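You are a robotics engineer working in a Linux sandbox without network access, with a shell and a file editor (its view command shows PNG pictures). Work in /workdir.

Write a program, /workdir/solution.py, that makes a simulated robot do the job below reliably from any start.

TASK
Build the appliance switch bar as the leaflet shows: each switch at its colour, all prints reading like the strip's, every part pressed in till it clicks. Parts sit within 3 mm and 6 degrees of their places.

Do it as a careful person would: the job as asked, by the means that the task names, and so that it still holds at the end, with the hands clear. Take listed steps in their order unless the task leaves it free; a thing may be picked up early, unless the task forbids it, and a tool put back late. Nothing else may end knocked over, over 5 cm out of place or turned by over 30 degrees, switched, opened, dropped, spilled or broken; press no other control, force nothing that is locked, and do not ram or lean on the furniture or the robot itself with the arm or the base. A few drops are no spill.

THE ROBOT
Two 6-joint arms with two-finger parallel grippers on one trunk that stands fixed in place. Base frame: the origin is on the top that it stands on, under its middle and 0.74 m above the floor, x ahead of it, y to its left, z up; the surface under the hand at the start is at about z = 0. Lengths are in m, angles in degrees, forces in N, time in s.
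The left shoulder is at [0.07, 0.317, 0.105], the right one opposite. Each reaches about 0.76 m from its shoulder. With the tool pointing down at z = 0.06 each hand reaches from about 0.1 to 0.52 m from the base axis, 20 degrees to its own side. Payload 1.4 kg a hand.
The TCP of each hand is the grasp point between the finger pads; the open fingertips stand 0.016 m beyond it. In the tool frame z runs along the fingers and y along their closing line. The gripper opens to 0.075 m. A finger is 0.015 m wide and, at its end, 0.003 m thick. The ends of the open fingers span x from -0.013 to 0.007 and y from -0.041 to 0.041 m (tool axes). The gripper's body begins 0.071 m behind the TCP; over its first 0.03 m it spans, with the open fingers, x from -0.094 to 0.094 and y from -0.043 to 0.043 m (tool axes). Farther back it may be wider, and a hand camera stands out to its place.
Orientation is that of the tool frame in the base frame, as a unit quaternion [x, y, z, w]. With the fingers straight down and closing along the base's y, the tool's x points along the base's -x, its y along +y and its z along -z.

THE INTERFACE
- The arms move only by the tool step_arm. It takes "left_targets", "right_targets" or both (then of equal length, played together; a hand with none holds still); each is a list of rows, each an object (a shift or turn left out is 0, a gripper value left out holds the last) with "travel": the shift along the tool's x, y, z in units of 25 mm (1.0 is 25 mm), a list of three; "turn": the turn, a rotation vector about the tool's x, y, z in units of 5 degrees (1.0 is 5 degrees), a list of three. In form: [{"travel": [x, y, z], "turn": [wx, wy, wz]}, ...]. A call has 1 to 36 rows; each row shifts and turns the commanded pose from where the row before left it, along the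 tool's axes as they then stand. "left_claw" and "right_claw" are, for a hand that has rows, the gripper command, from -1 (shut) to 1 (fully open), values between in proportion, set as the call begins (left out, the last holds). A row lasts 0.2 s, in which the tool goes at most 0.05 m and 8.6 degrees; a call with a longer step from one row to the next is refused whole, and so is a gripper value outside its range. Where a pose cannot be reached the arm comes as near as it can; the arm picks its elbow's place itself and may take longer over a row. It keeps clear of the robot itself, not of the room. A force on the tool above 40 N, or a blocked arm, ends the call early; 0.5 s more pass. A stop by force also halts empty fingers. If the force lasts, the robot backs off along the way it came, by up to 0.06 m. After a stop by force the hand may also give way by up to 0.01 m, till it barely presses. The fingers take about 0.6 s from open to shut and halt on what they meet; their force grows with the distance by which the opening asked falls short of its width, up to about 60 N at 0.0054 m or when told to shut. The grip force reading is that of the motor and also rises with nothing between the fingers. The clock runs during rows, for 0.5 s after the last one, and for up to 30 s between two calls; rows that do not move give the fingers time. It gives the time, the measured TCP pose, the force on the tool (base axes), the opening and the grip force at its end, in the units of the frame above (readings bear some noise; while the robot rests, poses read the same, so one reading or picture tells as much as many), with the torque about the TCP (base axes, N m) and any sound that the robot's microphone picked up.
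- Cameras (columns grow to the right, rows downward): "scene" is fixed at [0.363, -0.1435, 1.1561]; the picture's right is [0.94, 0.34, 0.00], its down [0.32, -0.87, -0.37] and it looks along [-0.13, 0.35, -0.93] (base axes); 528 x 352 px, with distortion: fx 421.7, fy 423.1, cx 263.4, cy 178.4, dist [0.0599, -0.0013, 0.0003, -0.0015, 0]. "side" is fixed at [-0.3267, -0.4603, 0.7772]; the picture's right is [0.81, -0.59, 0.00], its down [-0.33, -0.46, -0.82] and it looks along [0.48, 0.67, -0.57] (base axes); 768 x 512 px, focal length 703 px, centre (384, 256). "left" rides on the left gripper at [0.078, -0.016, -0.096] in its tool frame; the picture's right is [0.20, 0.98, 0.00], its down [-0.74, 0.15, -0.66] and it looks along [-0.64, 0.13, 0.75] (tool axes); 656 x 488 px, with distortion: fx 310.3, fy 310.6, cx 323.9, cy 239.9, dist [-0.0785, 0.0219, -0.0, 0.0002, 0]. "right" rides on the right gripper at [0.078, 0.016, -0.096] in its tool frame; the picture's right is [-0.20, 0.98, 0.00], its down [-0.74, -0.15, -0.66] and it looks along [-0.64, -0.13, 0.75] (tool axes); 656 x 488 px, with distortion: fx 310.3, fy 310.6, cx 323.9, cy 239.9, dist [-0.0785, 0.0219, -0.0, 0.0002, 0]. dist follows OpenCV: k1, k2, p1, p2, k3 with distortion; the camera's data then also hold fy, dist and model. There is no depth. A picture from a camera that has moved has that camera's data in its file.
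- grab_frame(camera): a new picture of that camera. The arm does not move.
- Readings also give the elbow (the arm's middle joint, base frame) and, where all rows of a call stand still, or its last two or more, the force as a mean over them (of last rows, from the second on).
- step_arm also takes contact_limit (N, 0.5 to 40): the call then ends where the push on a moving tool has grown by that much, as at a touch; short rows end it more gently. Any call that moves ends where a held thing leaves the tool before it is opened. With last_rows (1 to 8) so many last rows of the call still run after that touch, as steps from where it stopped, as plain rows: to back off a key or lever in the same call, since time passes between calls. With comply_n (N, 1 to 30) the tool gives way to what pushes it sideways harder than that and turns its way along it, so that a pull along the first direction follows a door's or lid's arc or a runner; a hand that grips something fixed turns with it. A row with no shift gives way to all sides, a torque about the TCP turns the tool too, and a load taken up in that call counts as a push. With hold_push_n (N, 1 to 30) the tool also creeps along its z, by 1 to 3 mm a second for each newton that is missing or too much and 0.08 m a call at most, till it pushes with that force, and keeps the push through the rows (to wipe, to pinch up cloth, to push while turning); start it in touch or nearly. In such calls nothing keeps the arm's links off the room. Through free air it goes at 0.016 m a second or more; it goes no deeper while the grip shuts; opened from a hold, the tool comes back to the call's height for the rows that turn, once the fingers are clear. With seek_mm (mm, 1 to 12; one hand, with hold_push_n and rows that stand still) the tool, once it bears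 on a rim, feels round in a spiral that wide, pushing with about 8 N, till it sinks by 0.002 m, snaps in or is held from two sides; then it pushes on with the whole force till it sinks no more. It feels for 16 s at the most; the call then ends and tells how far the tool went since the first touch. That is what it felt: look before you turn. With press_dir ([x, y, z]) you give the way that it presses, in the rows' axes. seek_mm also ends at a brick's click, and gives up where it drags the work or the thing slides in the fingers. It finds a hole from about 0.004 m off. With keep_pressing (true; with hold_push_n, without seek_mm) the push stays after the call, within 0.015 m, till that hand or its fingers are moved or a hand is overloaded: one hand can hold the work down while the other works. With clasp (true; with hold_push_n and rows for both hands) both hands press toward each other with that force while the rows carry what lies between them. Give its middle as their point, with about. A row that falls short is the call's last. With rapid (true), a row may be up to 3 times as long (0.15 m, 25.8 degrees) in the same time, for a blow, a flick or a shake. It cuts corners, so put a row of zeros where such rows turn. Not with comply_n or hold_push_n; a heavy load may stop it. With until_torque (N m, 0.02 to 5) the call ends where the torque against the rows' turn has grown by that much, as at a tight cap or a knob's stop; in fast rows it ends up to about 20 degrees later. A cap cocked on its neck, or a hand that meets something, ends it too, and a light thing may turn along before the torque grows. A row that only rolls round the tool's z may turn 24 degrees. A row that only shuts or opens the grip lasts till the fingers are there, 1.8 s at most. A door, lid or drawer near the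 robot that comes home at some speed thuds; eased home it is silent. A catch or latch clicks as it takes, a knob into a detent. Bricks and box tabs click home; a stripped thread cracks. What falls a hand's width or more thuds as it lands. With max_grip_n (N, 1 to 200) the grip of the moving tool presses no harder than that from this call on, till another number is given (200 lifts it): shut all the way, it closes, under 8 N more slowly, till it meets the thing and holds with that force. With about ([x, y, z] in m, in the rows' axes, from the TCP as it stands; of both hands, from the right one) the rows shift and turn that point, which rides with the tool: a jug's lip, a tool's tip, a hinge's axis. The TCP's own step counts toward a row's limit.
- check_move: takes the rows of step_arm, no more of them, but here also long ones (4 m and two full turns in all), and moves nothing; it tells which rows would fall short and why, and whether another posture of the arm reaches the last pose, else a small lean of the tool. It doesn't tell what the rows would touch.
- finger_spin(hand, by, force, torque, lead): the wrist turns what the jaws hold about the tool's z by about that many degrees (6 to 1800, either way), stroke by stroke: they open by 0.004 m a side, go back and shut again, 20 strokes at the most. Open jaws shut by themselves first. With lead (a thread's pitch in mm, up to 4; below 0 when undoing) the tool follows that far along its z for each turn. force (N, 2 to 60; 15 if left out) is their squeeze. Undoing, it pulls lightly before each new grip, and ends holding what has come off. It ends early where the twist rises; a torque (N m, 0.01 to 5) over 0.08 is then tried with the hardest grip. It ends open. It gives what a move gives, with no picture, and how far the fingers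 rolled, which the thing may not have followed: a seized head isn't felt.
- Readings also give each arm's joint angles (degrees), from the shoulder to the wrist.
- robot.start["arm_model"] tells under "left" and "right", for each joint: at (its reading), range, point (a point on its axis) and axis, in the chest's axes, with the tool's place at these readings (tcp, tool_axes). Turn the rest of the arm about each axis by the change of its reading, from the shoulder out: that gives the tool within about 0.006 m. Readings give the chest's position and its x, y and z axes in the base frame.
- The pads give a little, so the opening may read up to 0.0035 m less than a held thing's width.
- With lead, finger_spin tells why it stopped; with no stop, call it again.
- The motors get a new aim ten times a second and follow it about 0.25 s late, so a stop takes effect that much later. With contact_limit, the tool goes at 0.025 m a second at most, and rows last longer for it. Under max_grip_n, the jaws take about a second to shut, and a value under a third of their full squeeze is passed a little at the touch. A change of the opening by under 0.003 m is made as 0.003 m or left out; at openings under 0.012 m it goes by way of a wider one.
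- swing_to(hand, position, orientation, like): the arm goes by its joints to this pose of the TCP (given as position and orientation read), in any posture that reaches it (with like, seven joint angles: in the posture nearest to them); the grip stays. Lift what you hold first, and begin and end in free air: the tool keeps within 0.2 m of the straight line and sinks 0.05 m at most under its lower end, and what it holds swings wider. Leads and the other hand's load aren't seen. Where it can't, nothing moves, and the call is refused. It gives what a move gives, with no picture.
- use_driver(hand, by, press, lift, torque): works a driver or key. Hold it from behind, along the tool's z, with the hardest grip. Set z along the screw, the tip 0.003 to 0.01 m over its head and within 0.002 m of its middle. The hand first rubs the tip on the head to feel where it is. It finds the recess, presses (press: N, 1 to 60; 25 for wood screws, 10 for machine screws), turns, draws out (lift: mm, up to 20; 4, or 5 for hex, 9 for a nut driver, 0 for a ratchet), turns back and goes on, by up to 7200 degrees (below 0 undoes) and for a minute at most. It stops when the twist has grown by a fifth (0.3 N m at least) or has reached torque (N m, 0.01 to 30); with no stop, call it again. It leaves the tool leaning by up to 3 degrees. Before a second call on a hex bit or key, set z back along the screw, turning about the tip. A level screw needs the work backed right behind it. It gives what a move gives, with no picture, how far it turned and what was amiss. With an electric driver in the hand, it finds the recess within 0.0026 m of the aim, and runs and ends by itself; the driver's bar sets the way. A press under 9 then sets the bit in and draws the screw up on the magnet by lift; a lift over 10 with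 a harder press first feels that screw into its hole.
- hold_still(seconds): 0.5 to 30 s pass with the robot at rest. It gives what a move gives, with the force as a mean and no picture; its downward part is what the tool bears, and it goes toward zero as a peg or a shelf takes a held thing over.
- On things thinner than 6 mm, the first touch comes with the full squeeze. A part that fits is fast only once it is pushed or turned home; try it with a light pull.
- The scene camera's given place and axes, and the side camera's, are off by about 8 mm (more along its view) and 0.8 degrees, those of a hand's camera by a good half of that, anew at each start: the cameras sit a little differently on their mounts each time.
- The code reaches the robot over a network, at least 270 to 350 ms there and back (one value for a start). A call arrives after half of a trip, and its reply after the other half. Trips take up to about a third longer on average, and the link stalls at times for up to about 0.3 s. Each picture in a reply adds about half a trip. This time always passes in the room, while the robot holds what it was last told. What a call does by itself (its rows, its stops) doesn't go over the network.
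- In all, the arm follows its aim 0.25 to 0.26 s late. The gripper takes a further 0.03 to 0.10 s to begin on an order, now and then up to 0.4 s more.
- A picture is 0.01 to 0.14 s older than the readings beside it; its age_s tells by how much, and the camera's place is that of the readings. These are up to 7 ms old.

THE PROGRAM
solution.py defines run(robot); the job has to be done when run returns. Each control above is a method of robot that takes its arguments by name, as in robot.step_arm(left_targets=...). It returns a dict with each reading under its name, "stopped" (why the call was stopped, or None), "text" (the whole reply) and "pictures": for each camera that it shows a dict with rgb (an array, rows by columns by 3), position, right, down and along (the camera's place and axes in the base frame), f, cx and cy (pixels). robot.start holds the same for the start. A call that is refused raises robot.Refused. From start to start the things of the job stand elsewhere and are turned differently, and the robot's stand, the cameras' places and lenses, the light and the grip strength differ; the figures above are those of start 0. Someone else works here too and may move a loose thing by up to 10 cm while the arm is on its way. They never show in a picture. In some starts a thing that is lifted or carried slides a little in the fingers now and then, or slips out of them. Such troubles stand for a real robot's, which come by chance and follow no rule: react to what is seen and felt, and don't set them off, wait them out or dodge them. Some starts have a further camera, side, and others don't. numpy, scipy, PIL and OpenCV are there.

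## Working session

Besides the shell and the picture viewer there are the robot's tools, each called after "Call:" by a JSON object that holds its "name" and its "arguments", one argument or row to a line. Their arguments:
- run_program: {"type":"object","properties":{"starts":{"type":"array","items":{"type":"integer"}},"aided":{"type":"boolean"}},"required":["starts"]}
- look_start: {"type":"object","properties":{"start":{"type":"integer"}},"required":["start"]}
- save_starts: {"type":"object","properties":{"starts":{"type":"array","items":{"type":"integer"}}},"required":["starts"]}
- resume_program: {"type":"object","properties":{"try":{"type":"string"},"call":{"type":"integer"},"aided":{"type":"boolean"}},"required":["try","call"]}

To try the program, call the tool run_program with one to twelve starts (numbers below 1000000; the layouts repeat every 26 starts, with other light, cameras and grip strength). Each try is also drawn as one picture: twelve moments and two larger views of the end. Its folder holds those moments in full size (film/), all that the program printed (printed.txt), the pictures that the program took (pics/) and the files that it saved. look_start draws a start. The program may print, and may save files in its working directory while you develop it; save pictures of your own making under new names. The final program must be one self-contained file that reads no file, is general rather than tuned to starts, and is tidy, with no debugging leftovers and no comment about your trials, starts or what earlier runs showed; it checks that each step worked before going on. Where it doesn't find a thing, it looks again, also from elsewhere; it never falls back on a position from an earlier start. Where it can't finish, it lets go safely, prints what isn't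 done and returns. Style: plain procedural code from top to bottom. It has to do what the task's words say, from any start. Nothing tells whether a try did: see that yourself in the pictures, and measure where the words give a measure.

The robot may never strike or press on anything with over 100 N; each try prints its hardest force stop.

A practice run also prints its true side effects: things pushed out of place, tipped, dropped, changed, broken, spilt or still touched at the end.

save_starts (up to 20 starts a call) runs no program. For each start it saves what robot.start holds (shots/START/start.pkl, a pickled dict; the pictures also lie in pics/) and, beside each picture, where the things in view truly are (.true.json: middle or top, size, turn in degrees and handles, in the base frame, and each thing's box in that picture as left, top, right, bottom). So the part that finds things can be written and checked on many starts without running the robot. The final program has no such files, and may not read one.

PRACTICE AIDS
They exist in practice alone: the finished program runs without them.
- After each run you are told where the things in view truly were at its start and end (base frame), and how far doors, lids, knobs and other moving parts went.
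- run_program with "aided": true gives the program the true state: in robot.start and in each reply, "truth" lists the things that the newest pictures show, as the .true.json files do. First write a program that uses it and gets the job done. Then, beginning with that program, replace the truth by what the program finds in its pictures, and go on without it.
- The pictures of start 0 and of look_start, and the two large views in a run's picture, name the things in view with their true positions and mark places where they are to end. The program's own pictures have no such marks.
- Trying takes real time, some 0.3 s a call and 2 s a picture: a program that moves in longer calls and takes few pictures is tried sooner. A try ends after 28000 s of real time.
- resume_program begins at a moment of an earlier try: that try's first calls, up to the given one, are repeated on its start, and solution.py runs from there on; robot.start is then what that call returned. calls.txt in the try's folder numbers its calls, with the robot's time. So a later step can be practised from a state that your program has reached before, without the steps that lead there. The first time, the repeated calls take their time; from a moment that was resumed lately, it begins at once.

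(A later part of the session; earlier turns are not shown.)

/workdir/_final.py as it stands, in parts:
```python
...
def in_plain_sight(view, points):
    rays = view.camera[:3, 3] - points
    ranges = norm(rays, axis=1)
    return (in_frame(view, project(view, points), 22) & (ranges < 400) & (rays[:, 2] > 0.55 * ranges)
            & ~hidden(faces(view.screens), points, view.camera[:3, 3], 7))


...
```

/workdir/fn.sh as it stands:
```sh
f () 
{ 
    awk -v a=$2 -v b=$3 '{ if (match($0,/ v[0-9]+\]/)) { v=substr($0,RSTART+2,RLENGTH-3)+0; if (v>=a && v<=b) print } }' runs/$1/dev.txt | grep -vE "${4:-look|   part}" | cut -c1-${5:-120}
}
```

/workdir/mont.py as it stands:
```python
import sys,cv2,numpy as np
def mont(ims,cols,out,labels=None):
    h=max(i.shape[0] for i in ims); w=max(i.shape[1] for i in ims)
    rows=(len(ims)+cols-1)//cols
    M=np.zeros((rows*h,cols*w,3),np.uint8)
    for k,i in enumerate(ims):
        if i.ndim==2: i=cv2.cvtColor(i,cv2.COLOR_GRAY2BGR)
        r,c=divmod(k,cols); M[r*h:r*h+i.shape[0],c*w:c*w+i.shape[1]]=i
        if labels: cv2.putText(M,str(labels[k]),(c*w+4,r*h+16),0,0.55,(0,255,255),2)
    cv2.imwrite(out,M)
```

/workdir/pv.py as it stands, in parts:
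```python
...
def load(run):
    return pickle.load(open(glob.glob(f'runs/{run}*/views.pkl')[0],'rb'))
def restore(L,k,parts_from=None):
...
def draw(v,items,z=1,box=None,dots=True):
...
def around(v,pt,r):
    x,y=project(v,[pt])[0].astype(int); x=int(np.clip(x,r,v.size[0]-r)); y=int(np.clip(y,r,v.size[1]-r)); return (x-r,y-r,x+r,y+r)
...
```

Call:
{"name": "run_program", "arguments": {
  "starts": [116,117,118,119,120,121,122,123,124,125,126,127]
}}

```text
start 116: the program ran to its end; ended at 1137 s after 577 calls; force stops 0; side effects: none; picture: runs/048_start116/film.png
truly, at the start (base frame, m): cable grommet middle [0.201, 0.227, 0.008], turned 150.0 degrees; cable grommet middle [0.272, -0.008, 0.008], turned -129.0 degrees; grid frame middle [0.42, 0.465, 0.017], turned -90.0 degrees; red oven switch module middle [0.209, 0.04, 0.012], turned 20.0 degrees; blue fridge switch module middle [0.153, 0.629, 0.012], turned -72.0 degrees; green washer switch module middle [0.318, 0.545, 0.012], turned 60.0 degrees; yellow hood switch module middle [0.228, 0.634, 0.012], turned -3.0 degrees; fuse module middle [0.179, 0.378, 0.012], turned -17.0 degrees; fuse module middle [0.345, 0.693, 0.012], turned -73.0 degrees; fuse module middle [0.323, -0.07, 0.012], turned -96.0 degrees; fuse module middle [0.1, 0.7, 0.012], turned 47.0 degrees; clip-on face plate middle [0.42, 0.155, 0.017], turned -90.0 degrees; red tap valve middle [0.415, -0.25, 0.035], turned -90.0 degrees; cross handle middle [0.33, -0.265, 0.007], turned -100.0 degrees; blue tap valve middle [0.415, -0.18, 0.035], turned -90.0 degrees; spout bush middle [0.33, -0.175, 0.011], turned -90.0 degrees
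truly, at the end (base frame, m): cable grommet middle [0.285, 0.37, 0.024], turned -82.0 degrees; grid frame middle [0.285, 0.31, 0.053], turned -90.0 degrees; red oven switch module middle [0.285, 0.401, 0.053], turned -90.0 degrees; blue fridge switch module middle [0.285, 0.349, 0.053], turned -90.0 degrees; green washer switch module middle [0.285, 0.297, 0.053], turned -90.0 degrees; yellow hood switch module middle [0.285, 0.245, 0.053], turned -90.0 degrees; fuse module middle [0.285, 0.375, 0.052], turned -90.0 degrees; fuse module middle [0.285, 0.271, 0.052], turned -90.0 degrees; fuse module middle [0.285, 0.219, 0.052], turned -90.0 degrees; fuse module middle [0.285, 0.323, 0.052], turned -90.0 degrees; clip-on face plate middle [0.285, 0.31, 0.062], turned -90.0 degrees; pillar base ring middle [0.245, -0.275, 0.004], turned -90.0 degrees; cross handle middle [0.33, -0.265, 0.007], turned -100.0 degrees; blue index button middle [0.245, -0.2, 0.008], turned -90.0 degrees; spout bush middle [0.33, -0.175, 0.011], turned -90.0 degrees; red tap valve middle [0.415, -0.25, 0.035], turned -90.0 degrees

start 117: the program ran to its end; ended at 1243 s after 613 calls; force stops 0; side effects: none; picture: runs/048_start117/film.png
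truly, at the start (base frame, m): cable grommet middle [0.246, -0.063, 0.008], turned 52.0 degrees; cable grommet middle [0.337, 0.002, 0.008], turned -151.0 degrees; grid frame middle [0.42, 0.465, 0.017], turned -90.0 degrees; red oven switch module middle [0.202, 0.155, 0.012], turned 113.0 degrees; blue fridge switch module middle [0.288, 0.535, 0.012], turned 135.0 degrees; green washer switch module middle [0.359, 0.493, 0.012], turned -13.0 degrees; yellow hood switch module middle [0.229, 0.73, 0.012], turned -177.0 degrees; fuse module middle [0.105, 0.556, 0.012], turned -6.0 degrees; fuse module middle [0.372, 0.646, 0.012], turned -80.0 degrees; fuse module middle [0.29, 0.063, 0.012], turned -107.0 degrees; fuse module middle [0.165, 0.319, 0.012], turned -41.0 degrees; clip-on face plate middle [0.42, 0.155, 0.017], turned -90.0 degrees; red tap valve middle [0.415, -0.25, 0.035], turned -90.0 degrees; cross handle middle [0.33, -0.265, 0.007], turned -100.0 degrees; blue tap valve middle [0.415, -0.18, 0.035], turned -90.0 degrees; spout bush middle [0.33, -0.175, 0.011], turned -90.0 degrees
truly, at the end (base frame, m): cable grommet middle [0.285, 0.37, 0.024], turned 91.0 degrees; cable grommet middle [0.285, 0.25, 0.024], turned -105.0 degrees; grid frame middle [0.285, 0.31, 0.053], turned -90.0 degrees; red oven switch module middle [0.285, 0.401, 0.053], turned -90.0 degrees; blue fridge switch module middle [0.285, 0.349, 0.053], turned -90.0 degrees; green washer switch module middle [0.285, 0.297, 0.053], turned -90.0 degrees; yellow hood switch module middle [0.285, 0.245, 0.053], turned -90.0 degrees; fuse module middle [0.285, 0.271, 0.052], turned -90.0 degrees; fuse module middle [0.285, 0.323, 0.052], turned -90.0 degrees; fuse module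 middle [0.285, 0.219, 0.052], turned -90.0 degrees; fuse module middle [0.285, 0.375, 0.052], turned -90.0 degrees; clip-on face plate middle [0.285, 0.31, 0.062], turned -90.0 degrees; pillar base ring middle [0.245, -0.275, 0.004], turned -90.0 degrees; cross handle middle [0.33, -0.265, 0.007], turned -100.0 degrees; blue index button middle [0.245, -0.2, 0.008], turned -90.0 degrees; spout bush middle [0.33, -0.175, 0.011], turned -90.0 degrees

start 118: the program ran to its end; ended at 1601 s after 763 calls; force stops 0; side effects: none; picture: runs/048_start118/film.png
truly, at the start (base frame, m): cable grommet middle [0.027, 0.094, 0.008], turned -73.0 degrees; cable grommet middle [0.139, -0.019, 0.008], turned -61.0 degrees; grid frame middle [0.37, 0.315, 0.017], turned -90.0 degrees; red oven switch module middle [0.281, -0.135, 0.012], turned 142.0 degrees; blue fridge switch module middle [0.223, 0.477, 0.012], turned 146.0 degrees; green washer switch module middle [0.157, 0.303, 0.012], turned -46.0 degrees; yellow hood switch module middle [0.291, 0.547, 0.012], turned -3.0 degrees; fuse module middle [0.098, 0.488, 0.012], turned -155.0 degrees; fuse module middle [0.278, 0.341, 0.012], turned -172.0 degrees; fuse module middle [0.317, 0.089, 0.012], turned -18.0 degrees; fuse module middle [0.035, 0.565, 0.012], turned 130.0 degrees; clip-on face plate middle [0.37, 0.005, 0.017], turned -90.0 degrees; blue tap valve middle [0.365, -0.33, 0.035], turned -90.0 degrees; red tap valve middle [0.365, -0.4, 0.035], turned -90.0 degrees; spout bush middle [0.28, -0.325, 0.011], turned -90.0 degrees; leaflet middle [0.534, 0.425, 0.133], turned -90.0 degrees
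truly, at the end (base frame, m): cable grommet middle [0.235, 0.22, 0.024], turned 37.0 degrees; cable grommet middle [0.235, 0.1, 0.024], turned 14.0 degrees; grid frame middle [0.235, 0.16, 0.053], turned -90.0 degrees; red oven switch module middle [0.235, 0.251, 0.053], turned -90.0 degrees; blue fridge switch module middle [0.235, 0.199, 0.053], turned -90.0 degrees; green washer switch module middle [0.235, 0.147, 0.053], turned -90.0 degrees; yellow hood switch module middle [0.235, 0.095, 0.053], turned -90.0 degrees; fuse module middle [0.235, 0.121, 0.052], turned -90.0 degrees; fuse module middle [0.235, 0.225, 0.052], turned -90.0 degrees; fuse module middle [0.235, 0.069, 0.052], turned -91.0 degrees; fuse module middle [0.235, 0.173, 0.052], turned -90.0 degrees; clip-on face plate middle [0.235, 0.16, 0.062], turned -90.0 degrees; spout bush middle [0.28, -0.325, 0.011], turned -90.0 degrees; valve shroud middle [0.205, -0.275, 0.017], turned -90.0 degrees; blue tap valve middle [0.365, -0.33, 0.035], turned -90.0 degrees; blue index button middle [0.195, -0.35, 0.008], turned -90.0 degrees

start 119: the program ran to its end; ended at 1386 s after 677 calls; force stops 0; side effects: none; picture: runs/048_start119/film.png
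truly, at the start (base frame, m): cable grommet middle [0.228, -0.212, 0.008], turned -10.0 degrees; cable grommet middle [0.212, -0.131, 0.008], turned -151.0 degrees; grid frame middle [0.37, 0.315, 0.017], turned -90.0 degrees; red oven switch module middle [0.157, 0.05, 0.012], turned 24.0 degrees; blue fridge switch module middle [0.211, 0.503, 0.012], turned -143.0 degrees; green washer switch module middle [0.067, 0.535, 0.012], turned 3.0 degrees; yellow hood switch module middle [0.324, 0.551, 0.012], turned 64.0 degrees; fuse module middle [0.311, 0.143, 0.012], turned -5.0 degrees; fuse module middle [0.127, 0.526, 0.012], turned 84.0 degrees; fuse module middle [0.122, -0.076, 0.012], turned -6.0 degrees; fuse module middle [0.104, 0.428, 0.012], turned -148.0 degrees; clip-on face plate middle [0.37, 0.005, 0.017], turned -90.0 degrees; blue tap valve middle [0.365, -0.33, 0.035], turned -90.0 degrees; red tap valve middle [0.365, -0.4, 0.035], turned -90.0 degrees; spout bush middle [0.28, -0.325, 0.011], turned -90.0 degrees; leaflet middle [0.534, 0.425, 0.133], turned -90.0 degrees
truly, at the end (base frame, m): cable grommet middle [0.235, 0.22, 0.024], turned 34.0 degrees; cable grommet middle [0.235, 0.1, 0.024], turned -92.0 degrees; grid frame middle [0.235, 0.16, 0.053], turned -90.0 degrees; red oven switch module middle [0.235, 0.251, 0.053], turned -90.0 degrees; blue fridge switch module middle [0.235, 0.199, 0.053], turned -90.0 degrees; green washer switch module middle [0.235, 0.147, 0.053], turned -90.0 degrees; yellow hood switch module middle [0.235, 0.095, 0.053], turned -90.0 degrees; fuse module middle [0.235, 0.069, 0.052], turned -90.0 degrees; fuse module middle [0.235, 0.173, 0.052], turned -90.0 degrees; fuse module middle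 [0.235, 0.121, 0.052], turned -91.0 degrees; fuse module middle [0.235, 0.225, 0.052], turned -90.0 degrees; clip-on face plate middle [0.235, 0.16, 0.062], turned -90.0 degrees; spout bush middle [0.28, -0.325, 0.011], turned -90.0 degrees; valve shroud middle [0.205, -0.275, 0.017], turned -90.0 degrees; blue tap valve middle [0.365, -0.33, 0.035], turned -90.0 degrees; blue index button middle [0.195, -0.35, 0.008], turned -90.0 degrees

start 120: the program ran to its end; ended at 1412 s after 703 calls; force stops 0; side effects: none; picture: runs/048_start120/film.png
truly, at the start (base frame, m): cable grommet middle [0.145, 0.23, 0.008], turned 62.0 degrees; cable grommet middle [0.211, 0.227, 0.008], turned 52.0 degrees; grid frame middle [0.42, 0.465, 0.017], turned -90.0 degrees; red oven switch module middle [0.084, 0.062, 0.012], turned 78.0 degrees; blue fridge switch module middle [0.275, 0.573, 0.012], turned 180.0 degrees; green washer switch module middle [0.394, 0.688, 0.012], turned -106.0 degrees; yellow hood switch module middle [0.189, 0.542, 0.012], turned -128.0 degrees; fuse module middle [0.166, 0.442, 0.012], turned -179.0 degrees; fuse module middle [0.183, 0.633, 0.012], turned 93.0 degrees; fuse module middle [0.435, -0.03, 0.012], turned -170.0 degrees; fuse module middle [0.285, 0.75, 0.012], turned 108.0 degrees; clip-on face plate middle [0.42, 0.155, 0.017], turned -90.0 degrees; red tap valve middle [0.415, -0.25, 0.035], turned -90.0 degrees; cross handle middle [0.33, -0.265, 0.007], turned -100.0 degrees; blue tap valve middle [0.415, -0.18, 0.035], turned -90.0 degrees; spout bush middle [0.33, -0.175, 0.011], turned -90.0 degrees
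truly, at the end (base frame, m): cable grommet middle [0.285, 0.37, 0.024], turned 15.0 degrees; cable grommet middle [0.285, 0.25, 0.024], turned 49.0 degrees; grid frame middle [0.285, 0.31, 0.053], turned -90.0 degrees; red oven switch module middle [0.285, 0.401, 0.053], turned -91.0 degrees; blue fridge switch module middle [0.285, 0.349, 0.053], turned -90.0 degrees; green washer switch module middle [0.285, 0.297, 0.053], turned -90.0 degrees; yellow hood switch module middle [0.285, 0.245, 0.053], turned -90.0 degrees; fuse module middle [0.285, 0.375, 0.052], turned -90.0 degrees; fuse module middle [0.285, 0.323, 0.052], turned -90.0 degrees; fuse module middle [0.285, 0.219, 0.052], turned -90.0 degrees; fuse module middle [0.285, 0.271, 0.052], turned -91.0 degrees; clip-on face plate middle [0.285, 0.31, 0.062], turned -90.0 degrees; pillar base ring middle [0.245, -0.275, 0.004], turned -90.0 degrees; cross handle middle [0.33, -0.265, 0.007], turned -100.0 degrees; blue index button middle [0.245, -0.2, 0.008], turned -90.0 degrees; spout bush middle [0.33, -0.175, 0.011], turned -90.0 degrees

start 121: the program ran to its end; ended at 1544 s after 756 calls; force stops 0; side effects: none; picture: runs/048_start121/film.png
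truly, at the start (base frame, m): cable grommet middle [0.415, -0.299, 0.008], turned -47.0 degrees; cable grommet middle [0.191, -0.089, 0.008], turned 111.0 degrees; grid frame middle [0.42, 0.265, 0.017], turned -90.0 degrees; red oven switch module middle [0.339, -0.287, 0.012], turned -149.0 degrees; blue fridge switch module middle [0.294, 0.294, 0.012], turned 23.0 degrees; green washer switch module middle [0.167, 0.305, 0.012], turned -98.0 degrees; yellow hood switch module middle [0.428, 0.53, 0.012], turned -71.0 degrees; fuse module middle [0.144, 0.218, 0.012], turned -156.0 degrees; fuse module middle [0.135, 0.134, 0.012], turned 82.0 degrees; fuse module middle [0.279, -0.072, 0.012], turned 174.0 degrees; fuse module middle [0.262, 0.466, 0.012], turned 89.0 degrees; clip-on face plate middle [0.419, -0.05, 0.017], turned -91.0 degrees; blue tap valve middle [0.415, -0.38, 0.035], turned -90.0 degrees; spout bush middle [0.33, -0.375, 0.011], turned -90.0 degrees; valve shroud middle [0.255, -0.325, 0.017], turned -90.0 degrees; red tap valve middle [0.415, -0.45, 0.035], turned -90.0 degrees
truly, at the end (base frame, m): cable grommet middle [0.285, 0.05, 0.024], turned 14.0 degrees; cable grommet middle [0.285, 0.17, 0.024], turned -45.0 degrees; grid frame middle [0.285, 0.11, 0.053], turned -90.0 degrees; red oven switch module middle [0.285, 0.201, 0.053], turned -90.0 degrees; blue fridge switch module middle [0.285, 0.149, 0.053], turned -90.0 degrees; green washer switch module middle [0.285, 0.097, 0.053], turned -90.0 degrees; yellow hood switch module middle [0.285, 0.045, 0.053], turned -90.0 degrees; fuse module middle [0.285, 0.175, 0.052], turned -90.0 degrees; fuse module middle [0.285, 0.123, 0.052], turned -90.0 degrees; fuse module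 middle [0.285, 0.019, 0.052], turned -90.0 degrees; fuse module middle [0.285, 0.071, 0.052], turned -90.0 degrees; clip-on face plate middle [0.285, 0.11, 0.062], turned -90.0 degrees; valve shroud middle [0.255, -0.325, 0.017], turned -90.0 degrees; spout bush middle [0.33, -0.375, 0.011], turned -90.0 degrees; blue index button middle [0.245, -0.4, 0.008], turned -90.0 degrees; blue tap valve middle [0.415, -0.38, 0.035], turned -90.0 degrees

start 122: the program ran to its end; ended at 1412 s after 721 calls; force stops 0; side effects: none; picture: runs/048_start122/film.png
truly, at the start (base frame, m): cable grommet middle [0.269, -0.035, 0.008], turned -57.0 degrees; cable grommet middle [0.327, 0.089, 0.008], turned -161.0 degrees; grid frame middle [0.42, 0.465, 0.017], turned -90.0 degrees; red oven switch module middle [0.259, 0.082, 0.012], turned 168.0 degrees; blue fridge switch module middle [0.337, 0.606, 0.012], turned 158.0 degrees; green washer switch module middle [0.284, 0.686, 0.012], turned -102.0 degrees; yellow hood switch module middle [0.275, 0.517, 0.012], turned 30.0 degrees; fuse module middle [0.139, 0.472, 0.012], turned 46.0 degrees; fuse module middle [0.414, 0.669, 0.012], turned -2.0 degrees; fuse module middle [0.363, -0.077, 0.012], turned 57.0 degrees; fuse module middle [0.251, 0.592, 0.012], turned 48.0 degrees; clip-on face plate middle [0.42, 0.155, 0.017], turned -90.0 degrees; red tap valve middle [0.415, -0.25, 0.035], turned -90.0 degrees; cross handle middle [0.33, -0.265, 0.007], turned -100.0 degrees; blue tap valve middle [0.415, -0.18, 0.035], turned -90.0 degrees; spout bush middle [0.33, -0.175, 0.011], turned -90.0 degrees
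truly, at the end (base frame, m): cable grommet middle [0.285, 0.37, 0.024], turned -6.0 degrees; cable grommet middle [0.285, 0.25, 0.024], turned -115.0 degrees; grid frame middle [0.285, 0.31, 0.053], turned -90.0 degrees; red oven switch module middle [0.285, 0.401, 0.053], turned -90.0 degrees; blue fridge switch module middle [0.285, 0.349, 0.053], turned -90.0 degrees; green washer switch module middle [0.285, 0.297, 0.053], turned -90.0 degrees; yellow hood switch module middle [0.285, 0.245, 0.053], turned -90.0 degrees; fuse module middle [0.285, 0.375, 0.052], turned -90.0 degrees; fuse module middle [0.285, 0.271, 0.052], turned -90.0 degrees; fuse module middle [0.285, 0.219, 0.052], turned -90.0 degrees; fuse module middle [0.285, 0.323, 0.052], turned -90.0 degrees; clip-on face plate middle [0.285, 0.31, 0.062], turned -90.0 degrees; pillar base ring middle [0.245, -0.275, 0.004], turned -90.0 degrees; cross handle middle [0.33, -0.265, 0.007], turned -100.0 degrees; blue index button middle [0.245, -0.2, 0.008], turned -90.0 degrees; spout bush middle [0.33, -0.175, 0.011], turned -90.0 degrees

start 123: the program ran to its end; ended at 1150 s after 564 calls; force stops 0; side effects: none; picture: runs/048_start123/film.png
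truly, at the start (base frame, m): cable grommet middle [0.169, 0.238, 0.008], turned 169.0 degrees; cable grommet middle [0.286, 0.03, 0.008], turned -85.0 degrees; grid frame middle [0.42, 0.465, 0.017], turned -90.0 degrees; red oven switch module middle [0.343, -0.048, 0.012], turned -95.0 degrees; blue fridge switch module middle [0.206, 0.314, 0.012], turned 167.0 degrees; green washer switch module middle [0.28, 0.702, 0.012], turned -45.0 degrees; yellow hood switch module middle [0.039, 0.613, 0.012], turned 172.0 degrees; fuse module middle [0.236, 0.532, 0.012], turned 59.0 degrees; fuse module middle [0.135, 0.621, 0.012], turned -3.0 degrees; fuse module middle [0.255, 0.109, 0.012], turned -18.0 degrees; fuse module middle [0.306, 0.563, 0.012], turned 75.0 degrees; clip-on face plate middle [0.42, 0.155, 0.017], turned -90.0 degrees; red tap valve middle [0.415, -0.25, 0.035], turned -90.0 degrees; cross handle middle [0.33, -0.265, 0.007], turned -100.0 degrees; blue tap valve middle [0.415, -0.18, 0.035], turned -90.0 degrees; spout bush middle [0.33, -0.175, 0.011], turned -90.0 degrees
truly, at the end (base frame, m): cable grommet middle [0.285, 0.25, 0.024], turned 168.0 degrees; cable grommet middle [0.285, 0.37, 0.024], turned -41.0 degrees; grid frame middle [0.285, 0.31, 0.053], turned -90.0 degrees; red oven switch module middle [0.285, 0.401, 0.053], turned -90.0 degrees; blue fridge switch module middle [0.285, 0.349, 0.053], turned -90.0 degrees; green washer switch module middle [0.285, 0.297, 0.053], turned -90.0 degrees; yellow hood switch module middle [0.285, 0.245, 0.053], turned -90.0 degrees; fuse module middle [0.285, 0.375, 0.052], turned -89.0 degrees; fuse module middle [0.285, 0.323, 0.052], turned -90.0 degrees; fuse module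 middle [0.285, 0.219, 0.052], turned -90.0 degrees; fuse module middle [0.285, 0.271, 0.052], turned -90.0 degrees; clip-on face plate middle [0.285, 0.31, 0.062], turned -90.0 degrees; pillar base ring middle [0.245, -0.275, 0.004], turned -90.0 degrees; cross handle middle [0.33, -0.265, 0.007], turned -100.0 degrees; blue index button middle [0.245, -0.2, 0.008], turned -90.0 degrees; spout bush middle [0.33, -0.175, 0.011], turned -90.0 degrees

start 124: the program ran to its end; ended at 1196 s after 584 calls; force stops 0; side effects: none; picture: runs/048_start124/film.png
truly, at the start (base frame, m): cable grommet middle [0.217, 0.251, 0.008], turned 15.0 degrees; cable grommet middle [0.172, 0.136, 0.008], turned 107.0 degrees; grid frame middle [0.42, 0.465, 0.017], turned -90.0 degrees; red oven switch module middle [0.362, 0.298, 0.012], turned 177.0 degrees; blue fridge switch module middle [0.125, 0.661, 0.012], turned -62.0 degrees; green washer switch module middle [0.262, 0.719, 0.012], turned 98.0 degrees; yellow hood switch module middle [0.224, 0.526, 0.012], turned -2.0 degrees; fuse module middle [0.324, 0.612, 0.012], turned -177.0 degrees; fuse module middle [0.209, 0.656, 0.012], turned -14.0 degrees; fuse module middle [0.281, 0.022, 0.012], turned -135.0 degrees; fuse module middle [0.372, 0.706, 0.012], turned -8.0 degrees; clip-on face plate middle [0.42, 0.155, 0.017], turned -90.0 degrees; red tap valve middle [0.415, -0.25, 0.035], turned -90.0 degrees; cross handle middle [0.33, -0.265, 0.007], turned -100.0 degrees; blue tap valve middle [0.415, -0.18, 0.035], turned -90.0 degrees; spout bush middle [0.33, -0.175, 0.011], turned -90.0 degrees
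truly, at the end (base frame, m): cable grommet middle [0.285, 0.25, 0.024], turned 15.0 degrees; cable grommet middle [0.285, 0.37, 0.024], turned 165.0 degrees; grid frame middle [0.285, 0.31, 0.053], turned -90.0 degrees; red oven switch module middle [0.285, 0.401, 0.053], turned -90.0 degrees; blue fridge switch module middle [0.285, 0.349, 0.053], turned -90.0 degrees; green washer switch module middle [0.285, 0.297, 0.053], turned -90.0 degrees; yellow hood switch module middle [0.285, 0.245, 0.053], turned -90.0 degrees; fuse module middle [0.285, 0.375, 0.052], turned -90.0 degrees; fuse module middle [0.285, 0.271, 0.052], turned -90.0 degrees; fuse module middle [0.285, 0.219, 0.052], turned -90.0 degrees; fuse module middle [0.285, 0.323, 0.052], turned -90.0 degrees; clip-on face plate middle [0.285, 0.31, 0.062], turned -90.0 degrees; pillar base ring middle [0.245, -0.275, 0.004], turned -90.0 degrees; cross handle middle [0.33, -0.265, 0.007], turned -100.0 degrees; blue index button middle [0.245, -0.2, 0.008], turned -90.0 degrees; spout bush middle [0.33, -0.175, 0.011], turned -90.0 degrees

start 125: the program ran to its end; ended at 1568 s after 774 calls; force stops 0; side effects: none; picture: runs/048_start125/film.png
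truly, at the start (base frame, m): cable grommet middle [0.357, 0.342, 0.008], turned -57.0 degrees; cable grommet middle [0.179, 0.218, 0.008], turned 100.0 degrees; grid frame middle [0.42, 0.465, 0.017], turned -90.0 degrees; red oven switch module middle [0.379, -0.122, 0.012], turned 13.0 degrees; blue fridge switch module middle [0.182, 0.367, 0.012], turned -112.0 degrees; green washer switch module middle [0.057, 0.649, 0.012], turned 59.0 degrees; yellow hood switch module middle [0.121, 0.474, 0.012], turned -107.0 degrees; fuse module middle [0.278, 0.509, 0.012], turned -80.0 degrees; fuse module middle [0.294, 0.716, 0.012], turned 121.0 degrees; fuse module middle [0.311, 0.044, 0.012], turned 179.0 degrees; fuse module middle [0.287, 0.587, 0.012], turned -139.0 degrees; clip-on face plate middle [0.42, 0.155, 0.017], turned -90.0 degrees; red tap valve middle [0.415, -0.25, 0.035], turned -90.0 degrees; cross handle middle [0.33, -0.265, 0.007], turned -100.0 degrees; blue tap valve middle [0.415, -0.18, 0.035], turned -90.0 degrees; spout bush middle [0.33, -0.175, 0.011], turned -90.0 degrees
truly, at the end (base frame, m): cable grommet middle [0.285, 0.37, 0.024], turned -57.0 degrees; cable grommet middle [0.285, 0.25, 0.024], turned 102.0 degrees; grid frame middle [0.285, 0.31, 0.053], turned -90.0 degrees; red oven switch module middle [0.285, 0.401, 0.053], turned -90.0 degrees; blue fridge switch module middle [0.285, 0.349, 0.053], turned -90.0 degrees; green washer switch module middle [0.285, 0.297, 0.053], turned -90.0 degrees; yellow hood switch module middle [0.285, 0.245, 0.053], turned -90.0 degrees; fuse module middle [0.285, 0.323, 0.052], turned -90.0 degrees; fuse module middle [0.285, 0.375, 0.052], turned -90.0 degrees; fuse module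 middle [0.285, 0.219, 0.052], turned -91.0 degrees; fuse module middle [0.285, 0.271, 0.052], turned -90.0 degrees; clip-on face plate middle [0.285, 0.31, 0.062], turned -90.0 degrees; pillar base ring middle [0.245, -0.275, 0.004], turned -90.0 degrees; cross handle middle [0.33, -0.265, 0.007], turned -100.0 degrees; blue index button middle [0.245, -0.2, 0.008], turned -90.0 degrees; spout bush middle [0.33, -0.175, 0.011], turned -90.0 degrees

start 126: the program ran to its end; ended at 1221 s after 580 calls; force stops 0; side effects: none; picture: runs/048_start126/film.png
truly, at the start (base frame, m): cable grommet middle [0.213, 0.157, 0.008], turned -133.0 degrees; cable grommet middle [0.413, -0.035, 0.008], turned -36.0 degrees; grid frame middle [0.423, 0.472, 0.017], turned -90.0 degrees; red oven switch module middle [0.271, -0.011, 0.012], turned -136.0 degrees; blue fridge switch module middle [0.218, 0.551, 0.012], turned -37.0 degrees; green washer switch module middle [0.301, 0.514, 0.012], turned 152.0 degrees; yellow hood switch module middle [0.221, 0.655, 0.012], turned -133.0 degrees; fuse module middle [0.305, 0.608, 0.012], turned -124.0 degrees; fuse module middle [0.37, 0.717, 0.012], turned -154.0 degrees; fuse module middle [0.077, 0.075, 0.012], turned -150.0 degrees; fuse module middle [0.142, 0.313, 0.012], turned 105.0 degrees; clip-on face plate middle [0.42, 0.155, 0.017], turned -90.0 degrees; red tap valve middle [0.415, -0.25, 0.035], turned -90.0 degrees; cross handle middle [0.33, -0.265, 0.007], turned -100.0 degrees; blue tap valve middle [0.415, -0.18, 0.035], turned -90.0 degrees; spout bush middle [0.33, -0.175, 0.011], turned -90.0 degrees
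truly, at the end (base frame, m): cable grommet middle [0.285, 0.25, 0.024], turned -148.0 degrees; cable grommet middle [0.285, 0.37, 0.024], turned 11.0 degrees; grid frame middle [0.285, 0.31, 0.053], turned -90.0 degrees; red oven switch module middle [0.285, 0.401, 0.053], turned -90.0 degrees; blue fridge switch module middle [0.285, 0.349, 0.053], turned -90.0 degrees; green washer switch module middle [0.285, 0.297, 0.053], turned -90.0 degrees; yellow hood switch module middle [0.285, 0.245, 0.053], turned -90.0 degrees; fuse module middle [0.285, 0.375, 0.052], turned -90.0 degrees; fuse module middle [0.285, 0.323, 0.052], turned -90.0 degrees; fuse module middle [0.285, 0.219, 0.052], turned -90.0 degrees; fuse module middle [0.285, 0.271, 0.052], turned -90.0 degrees; clip-on face plate middle [0.285, 0.31, 0.062], turned -90.0 degrees; pillar base ring middle [0.245, -0.275, 0.004], turned -90.0 degrees; cross handle middle [0.33, -0.265, 0.007], turned -100.0 degrees; blue index button middle [0.245, -0.2, 0.008], turned -90.0 degrees; spout bush middle [0.33, -0.175, 0.011], turned -90.0 degrees

start 127: the program ran to its end; ended at 1367 s after 681 calls; force stops 0; side effects: none; picture: runs/048_start127/film.png
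truly, at the start (base frame, m): cable grommet middle [0.13, 0.156, 0.008], turned 106.0 degrees; cable grommet middle [0.208, 0.163, 0.008], turned -177.0 degrees; grid frame middle [0.42, 0.465, 0.017], turned -90.0 degrees; red oven switch module middle [0.2, 0.039, 0.012], turned 72.0 degrees; blue fridge switch module middle [0.156, 0.263, 0.012], turned 30.0 degrees; green washer switch module middle [0.198, 0.353, 0.012], turned -84.0 degrees; yellow hood switch module middle [0.358, 0.693, 0.012], turned -165.0 degrees; fuse module middle [0.311, 0.548, 0.012], turned -12.0 degrees; fuse module middle [0.211, 0.453, 0.012], turned -83.0 degrees; fuse module middle [0.286, 0.071, 0.012], turned -97.0 degrees; fuse module middle [0.139, 0.576, 0.012], turned -169.0 degrees; clip-on face plate middle [0.421, 0.156, 0.017], turned -90.0 degrees; red tap valve middle [0.415, -0.25, 0.035], turned -90.0 degrees; cross handle middle [0.33, -0.265, 0.007], turned -100.0 degrees; blue tap valve middle [0.415, -0.18, 0.035], turned -90.0 degrees; spout bush middle [0.33, -0.175, 0.011], turned -90.0 degrees
truly, at the end (base frame, m): cable grommet middle [0.285, 0.25, 0.024], turned 135.0 degrees; cable grommet middle [0.285, 0.37, 0.024], turned -177.0 degrees; grid frame middle [0.285, 0.31, 0.053], turned -90.0 degrees; red oven switch module middle [0.285, 0.401, 0.053], turned -90.0 degrees; blue fridge switch module middle [0.285, 0.349, 0.053], turned -90.0 degrees; green washer switch module middle [0.285, 0.297, 0.053], turned -90.0 degrees; yellow hood switch module middle [0.285, 0.245, 0.053], turned -90.0 degrees; fuse module middle [0.285, 0.271, 0.052], turned -90.0 degrees; fuse module middle [0.285, 0.375, 0.052], turned -90.0 degrees; fuse module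 middle [0.285, 0.219, 0.052], turned -90.0 degrees; fuse module middle [0.285, 0.323, 0.052], turned -90.0 degrees; clip-on face plate middle [0.285, 0.31, 0.062], turned -90.0 degrees; pillar base ring middle [0.245, -0.275, 0.004], turned -90.0 degrees; cross handle middle [0.33, -0.265, 0.007], turned -100.0 degrees; blue index button middle [0.245, -0.2, 0.008], turned -90.0 degrees; spout bush middle [0.33, -0.175, 0.011], turned -90.0 degrees
```

```bash
cd /workdir; python sm.py 048 | cut -c1-200; for d in runs/048_*; do echo "$d: $(cat $d/printed.txt | head -c 200)"; done; grep -h "FITTED grommet\|SEATED" runs/048_start116/dev.txt; grep "TROUBLE\|SHOVE\|NOGRASP\|PUT BACK\|FALLEN\|BLOCKED" runs/048*/dev.txt | cut -c10-150 | head -80
```

```text
048_start116 .GRO .GRO .GRI ...GRE ...RED ..YEL ...BLU ...FUS ..FUS ..FUS ....FUS .PLA  real time 732 cpu 56 mem 266 
048_start117 .GRO .!has left fingers@25 .GRO .GRI ..b BLU ...GRE ....RED ......YEL ....FUS ..FUS ..FUS ..FUS .PLA  real time 774 cpu 63 mem 256 
048_start118 .GRO .!arm fell short@29 GRO? press@34 .GRI nograsp@41 ..BLU shove@48 lost@50 ..YEL ..!no clear way for arm@58 ..!slip@64 ....b seek@83 RED ...!slip@89 nograsp@92 shovex2@92 lost@95 ...GR
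048_start119 .GRO .lost@17 ..GRO .GRI .!slip@41 .putback@44 ....BLU ..YEL ..RED ......GRE ..FUS? press@98 ..FUS ..FUS? press@117 .!no clear way for arm@118 .!no clear way for arm@118 ...FUS .seek@132 
048_start120 .GRO .!no clear way for arm@16 .!no clear way for arm@16 .!no clear way for arm@16 .!no clear way for arm@16 shove@16 .GRO .GRI .....BLU ..!slip@46 ....YEL ....b seek@77 GRE ....RED ...FU
048_start121 .GRO ..lost@36 ..GRO .GRI ...GRE ..BLU ...RED .......YEL ..FUS? press@109 ...FUS? press@123 ..FUS ..FUS? press@140 ..PLA  real time 969 cpu 77 mem 234 
048_start122 .GRO .lost@20 .GRO .GRI ...b seek@48 b !did not go in@48 .BLU ...YEL ...b RED? press@80 .....GRE ...FUS .......FUS ..FUS ..FUS .PLA  real time 879 cpu 67 mem 282 
048_start123 .GRO .GRO .GRI nograsp@28 shove@28 .!no clear way for arm@30 ..YEL ..RED ...BLU ......GRE ..FUS ..FUS ..FUS ...FUS? press@108 .PLA  real time 726 cpu 65 mem 249 
048_start124 .GRO .GRO .GRI ..YEL ..GRE ....RED ....b seek@79 b !did not go in@79 .BLU ..FUS ...FUS ..FUS ...FUS .PLA  real time 781 cpu 61 mem 268 
048_start125 .GRO .GRO .GRI ...BLU ...YEL ..b seek@67 b !did not go in@67 !did not get to its pla@68 .b seek@77 b !did not go in@77 .GRE ...b seek@103 b !did not go in@103 .b RED? press@112 ..FUS ...b
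048_start126 .GRO .GRO .GRI ..BLU ...GRE ..RED ......YEL nograsp@71 ..FUS ..FUS shove@87 !no clear way for arm@87 shove@87 !arm fell short@88 shove@88 lost@89 ...FUS ....FUS .PLA  real time 756 cpu 73
048_start127 .GRO .!no clear way for arm@18 .lost@19 recons .GRO .GRI .!no clear way for arm@31 ...BLU ..!fingers did not get ro@51 ...GRE ....b RED ....YEL ...FUS ..FUS .lost@107 ...b FUS ..FUS .PLA 
runs/048_start116: 
runs/048_start117: 
runs/048_start118: 
runs/048_start119: 
runs/048_start120: 
runs/048_start121: 
runs/048_start122: 
runs/048_start123: 
runs/048_start124: 
runs/048_start125: 
runs/048_start126: 
runs/048_start127: 
[89 162s v23]   FITTED grommet 1 of 1
[115 209s v28]   FITTED grommet 2 of 2
start117/dev.txt:[94 176s v25] TROUBLE the part has left the fingers
start117/dev.txt:[174 333s v42]    BLOCKED
start118/dev.txt:[118 240s v29] TROUBLE the arm fell short
start118/dev.txt:[176 353s v41] NOGRASP green [-146.8  -81.6   11.8] 0
start118/dev.txt:[215 440s v48] SHOVE green [-145.2  -81.7   12.3] left [-48.4  -7.7   0. ]
start118/dev.txt:[275 569s v58] TROUBLE no clear way for the arm
start118/dev.txt:[306 632s v64] TROUBLE the arm was stopped: stopped in row 7 (left hand): the held thing left the tool; the commanded pose i
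start118/dev.txt:[372 768s v80]    BLOCKED
start118/dev.txt:[375 773s v81]    BLOCKED
start118/dev.txt:[415 859s v89] TROUBLE the arm was stopped: stopped in row 18 (left hand): the held thing left the tool; the commanded pose 
start118/dev.txt:[425 870s v92] NOGRASP module [-144.9  -82.4   11. ] 0
start118/dev.txt:[425 870s v92] SHOVE module [-144.9  -82.4   11. ] left [-48.9  -2.6   0. ]
start118/dev.txt:[429 877s v93] SHOVE green [-145.   -82.5   11.2] left [-48.9  -2.7   0. ]
start118/dev.txt:[634 1324s v130] TROUBLE the arm was stopped: stopped in row 5 (left hand): the held thing left the tool; the commanded pose
start119/dev.txt:[178 328s v41] TROUBLE the arm was stopped: stopped in row 24 (left hand): the held thing left the tool; the commanded pose 
start119/dev.txt:[190 348s v44] PUT BACK
start119/dev.txt:[590 1193s v118] TROUBLE no clear way for the arm
start119/dev.txt:[593 1194s v118] TROUBLE no clear way for the arm
start120/dev.txt:[68 122s v16] TROUBLE no clear way for the arm
start120/dev.txt:[71 127s v16] TROUBLE no clear way for the arm
start120/dev.txt:[73 129s v16] TROUBLE no clear way for the arm
start120/dev.txt:[75 131s v16] TROUBLE no clear way for the arm
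start120/dev.txt:[76 133s v16] SHOVE grommet [  79.9 -139.6    6.1] left [47.6 11.6  0. ]
start120/dev.txt:[224 429s v46] TROUBLE the arm was stopped: stopped in row 24 (left hand): the held thing left the tool; the commanded pose 
start120/dev.txt:[343 674s v73]    BLOCKED
start120/dev.txt:[350 684s v76]    BLOCKED
start120/dev.txt:[525 1060s v110]    BLOCKED
start120/dev.txt:[530 1068s v112]    BLOCKED
start120/dev.txt:[670 1346s v137] TROUBLE the arm was stopped: stopped in row 5 (left hand): the held thing left the tool; the commanded pose
start122/dev.txt:[173 322s v41]    BLOCKED
start122/dev.txt:[180 334s v43]    BLOCKED
start122/dev.txt:[192 365s v48]    BLOCKED
start122/dev.txt:[194 368s v48] TROUBLE the part did not go in
start122/dev.txt:[330 642s v76]    BLOCKED
start122/dev.txt:[335 649s v78]    BLOCKED
start123/dev.txt:[123 226s v28] NOGRASP blue [ -3.1 -74.4  12.2] 0
start123/dev.txt:[123 226s v28] SHOVE blue [ -3.1 -74.4  12.2] left [-48.1  -9.2   0. ]
start123/dev.txt:[134 254s v30] TROUBLE no clear way for the arm
start124/dev.txt:[339 681s v77]    BLOCKED
start124/dev.txt:[342 687s v78]    BLOCKED
start124/dev.txt:[346 710s v79]    BLOCKED
start124/dev.txt:[348 713s v79] TROUBLE the part did not go in
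start125/dev.txt:[287 570s v64]    BLOCKED
start125/dev.txt:[292 578s v66]    BLOCKED
start125/dev.txt:[296 600s v67]    BLOCKED
start125/dev.txt:[298 603s v67] TROUBLE the part did not go in
start125/dev.txt:[303 614s v68] TROUBLE the part did not get to its place
start125/dev.txt:[333 670s v75]    BLOCKED
start125/dev.txt:[336 675s v76]    BLOCKED
start125/dev.txt:[340 698s v77]    BLOCKED
start125/dev.txt:[342 701s v77] TROUBLE the part did not go in
start125/dev.txt:[421 865s v94]    BLOCKED
start125/dev.txt:[430 878s v98]    BLOCKED
start125/dev.txt:[442 910s v103]    BLOCKED
start125/dev.txt:[444 913s v103] TROUBLE the part did not go in
start125/dev.txt:[466 952s v108]    BLOCKED
start125/dev.txt:[591 1202s v133]    BLOCKED
start126/dev.txt:[339 707s v71] NOGRASP fuse [   2.9 -142.    11.3] 0
start126/dev.txt:[424 893s v87] SHOVE fuse [   2.9 -142.    11.3] left [29.  39.5  0. ]
start126/dev.txt:[426 895s v87] TROUBLE no clear way for the arm
start126/dev.txt:[427 897s v87] SHOVE fuse [   2.9 -142.    11.3] left [28.7 39.7  0. ]
start126/dev.txt:[431 907s v88] TROUBLE the arm fell short
start126/dev.txt:[434 913s v88] SHOVE fuse [   2.2 -142.9   10.2] left [33.4 35.9  0. ]
start127/dev.txt:[70 129s v18] TROUBLE no clear way for the arm
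start127/dev.txt:[131 243s v31] TROUBLE no clear way for the arm
start127/dev.txt:[236 453s v51] TROUBLE the fingers did not get round the part
start127/dev.txt:[337 657s v71]    BLOCKED
start127/dev.txt:[346 668s v75]    BLOCKED
start127/dev.txt:[564 1134s v117]    BLOCKED
```

View /workdir/runs/048_start116/film.png

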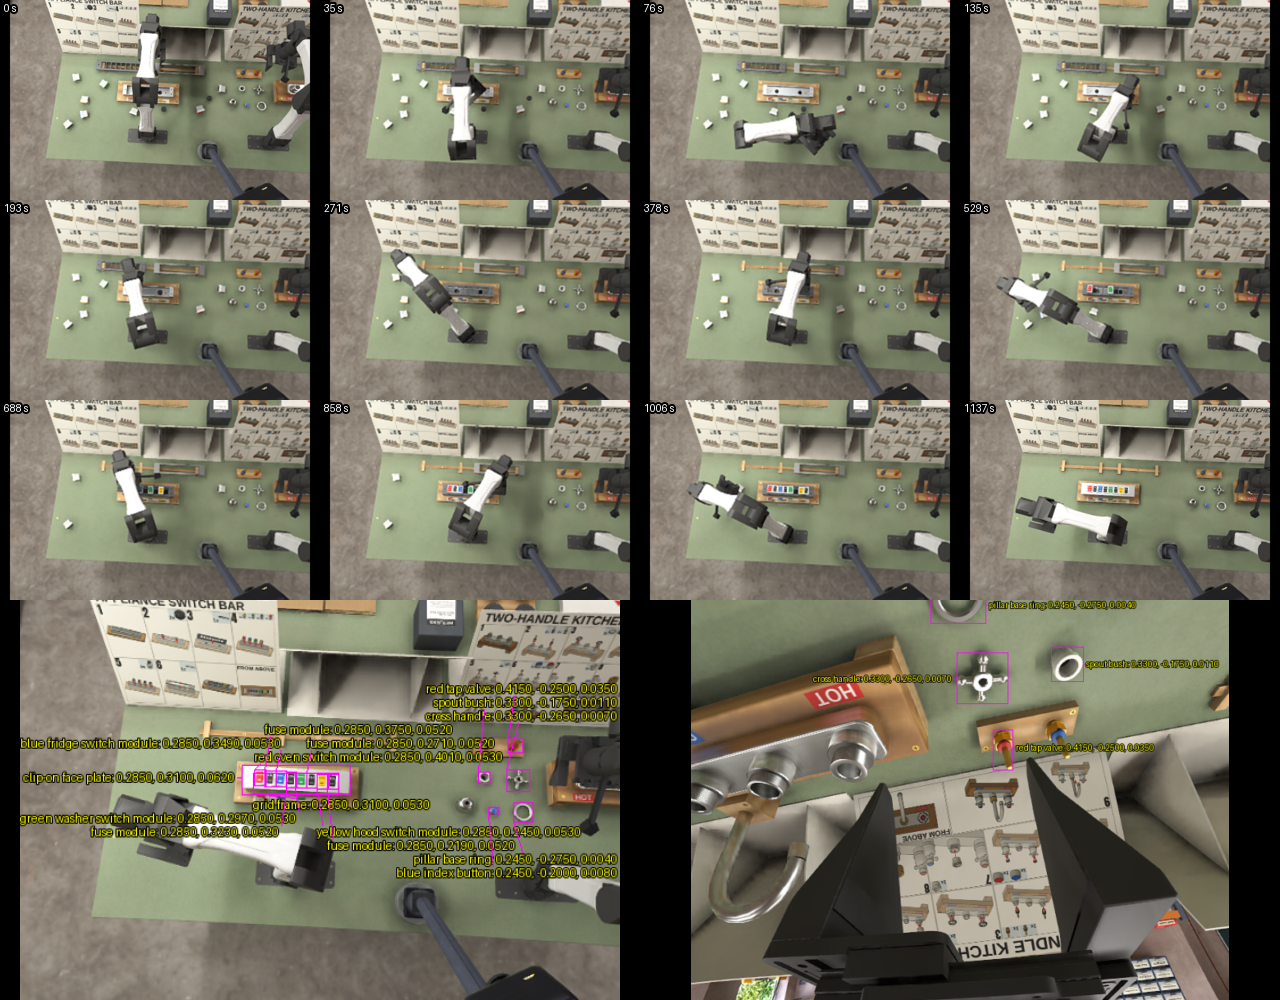

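```bash
cd /workdir; export OMP_NUM_THREADS=1; . ./fn.sh; f 048_start116 19 36 "look|   part|line" 150; cat > y9.py <<'E'
from pv import *
L=load('048_start116'); ims=[]; labs=[]
for k in range(28,len(L)):
    v=restore(L,k)
    pts=np.array([(60,0,30.)])
    if in_plain_sight(v,pts)[0] and v.placed:
        ims.append(draw(v,[],3,around(v,pts[0],60))); labs.append(k)
print(labs)
sel=[0,1,2,3,4,5,6,7,8,9,10,11]
mont([ims[i] for i in sel],4,'v/a.png',[labs[i] for i in sel])
E
python y9.py
```

```text
[67 124s v19]   refit True 0.84 grommet [ 0.2  0.2 -0.3  0.   0.1  0. ]
[68 128s v19]   arrive [-0.3 -1.4 -0.7] dq [-0.2  0.4 -0.1  0.3 -0.1  0.1] q [-23. -17. 142.  51.  -2. -20.] gap [7.7] [1.2, 0.4, -0.6]
[71 133s v19]   grip [ 0.   0.1 -0.1] w 24.5 of 25.5 40.1
[73 135s v20]   hold 0.81 0.81 n 72 w 24.5 [ 0.3  0.1 -0.1  0.2 -0.  -0. ]
[73 135s v20] PLACE grommet [60.   0.  21.8] [0. 0. 1.] True 0
[76 139s v21]   hold 0.79 0.81 n 72 w 24.5 [-0.   0.1 -0.   0.  -0.  -0. ]
[84 151s v23]    enter -1 reached 1.5 [ 0.1 -0.1] [2.6, -1.9, 2.9]
[85 153s v23]    push 5 f 7.6 moved [-0.   0.3  2.4]
[86 155s v23]    push 10 f 10.2 moved [0.1 0.4 2.1]
[87 157s v23]    push 15 f 15.1 moved [0.6 0.3 1.9]
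[88 157s v23]   REPLY step_arm None | ['heard: snap'] ['heard']
[88 159s v23]    push 20 f 17.3 moved [ 1.  -0.2  0.7]
[89 162s v23]   FITTED grommet 1 of 1
[91 167s v23] PICK grommet at [318.  -12.8   6.5] left cost 0.0 from [-0.3 -0.   1. ] x [-1.   0.  -0.3]
[95 172s v24]   refit True 0.82 grommet [-0.3 -0.5 -0.3 -0.1  0.   0. ]
[96 177s v24]   arrive [ 0.1 -1.6  0.1] dq [-0.3 -0.1  0.1  0.1 -0.2 -0.2] q [-55.  21. 102.  43.  -1.  -7.] gap [9.] [-0.7, 0.7, -0.2]
[98 180s v24]   grip [-0.1  0.1  0.3] w 24.5 of 25.5 36.3
[100 182s v25]   hold 0.76 0.77 n 80 w 24.5 [ 0.4  0.1  1.   0.2  0.1 -0. ]
[100 182s v25] PLACE grommet [-60.    0.   21.8] [0. 0. 1.] True 0
[103 187s v26]   hold 0.72 0.72 n 80 w 24.5 [ 0.1  0.   0.   0.1 -0.3 -0. ]
[110 198s v28]    enter -1 reached 1.1 [0.4 0.1] [-0.7, -0.1, 1.7]
[111 200s v28]    push 5 f 6.5 moved [ 0.  -1.2  0.5]
[112 202s v28]    push 10 f 10.9 moved [ 0.8 -1.  -0. ]
[113 204s v28]    push 15 f 16.1 moved [ 0.9 -0.9 -0.4]
[114 204s v28]   REPLY step_arm None | ['heard: snap'] ['heard']
[114 206s v28]    push 20 f 19.3 moved [ 0.9 -1.6 -1.2]
[115 209s v28]   FITTED grommet 2 of 2
[117 214s v28] PICK grid at [-155.1  134.7   12.9] left cost 0.0 from [-0. -0.  1.] x [1. 0. 0.]
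[121 220s v29]   refit True 0.88 grid [-0.   0.4 -0.  -0.   0.2 -0. ]
[122 225s v29]   arrive [ 1.4 -0.5 -1.8] dq [-0.1 -0.1  0.5 -0.4  0.2  0.1] q [ 29.  36.  80.  66.   1. -58.] gap [8.7] [0.7, 0.1, 0.5]
[126 231s v29]   grip [-0.1  0.   1.3] w 53.2 of 54.0 49.6
[128 233s v30]   hold 0.86 0.86 n 318 w 53.2 [ 0.8  0.1  0.4 -0.2 -0.1 -0.1]
[128 233s v30] PLACE grid [ 0.   0.  48.5] [0. 0. 1.] True 0
[131 237s v31]   hold 0.90 0.90 n 318 w 53.2 [-0.1  0.  -0.   0.  -0.   0. ]
[135 243s v32]   hold 0.92 0.93 n 318 w 53.2 [-0.  -0.  -0.1  0.   0.1 -0. ]
[137 245s v33]   hold 0.92 0.93 n 318 w 53.2 [-0. -0. -0.  0.  0. -0.]
[138 248s v33]    enter -1 reached 2.3 [ 0.3 -0.1] [1.7, 0.3, 4.6]
[139 250s v33]    push 5 f 7.0 moved [ 0.4 -0.9  0.6]
[140 252s v33]    push 10 f 11.8 moved [ 0.4 -1.   0.3]
[141 252s v33]   REPLY step_arm None | ['heard: snap'] ['heard']
[141 254s v33]    push 15 f 15.4 moved [ 0.2 -0.8 -0.8]
[142 256s v33]   FITTED grid 3 of 3
[144 261s v33] PICK green at [-233.1   31.9   12.4] left cost 0 from [ 1.  -0.   0.1] x [-0.1  0.   1. ]
[148 266s v34]   refit True 0.87 green [-0.7 -0.   1.1  0.3 -0.1  0. ]
[149 270s v34]   arrive [ 0.9 -1.3 -1.5] dq [ 0.   0.2  0.1  0.2 -0.  -0. ] q [ 44.  30.  89.  63.   0. -13.] gap [11.3] [-0.8, -1.2, -0.9]
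[152 275s v34]   grip [ 0.7  0.2 -0.1] w 37.0 of 38 49.6
[154 277s v35]   hold 0.72 0.76 n 146 w 37.0 [ 0.4  0.1 -0.3  0.1  0.3  0. ]
[154 277s v35] PLACE green [-240.    20.    12.3] [1.  0.  0.1] False 1000
[157 282s v36]   hold 0.65 0.84 n 147 w 37.0 [ 0.1 -0.2 -0.  -0.1 -2.9 -0.1]
[159 287s v36]   down [-0.2 -0.8  0.4] [0.0, 0.9, 1.1]
[161 292s v36] PICK green at [-240.3   19.1   13.1] left cost 0 from [ 0.7 -0.   0.7] x [-0.7  0.   0.7]
[31, 32, 33, 42, 43, 44, 62, 63, 85, 86, 87, 93, 94, 95, 96, 114, 115, 118, 119]
```

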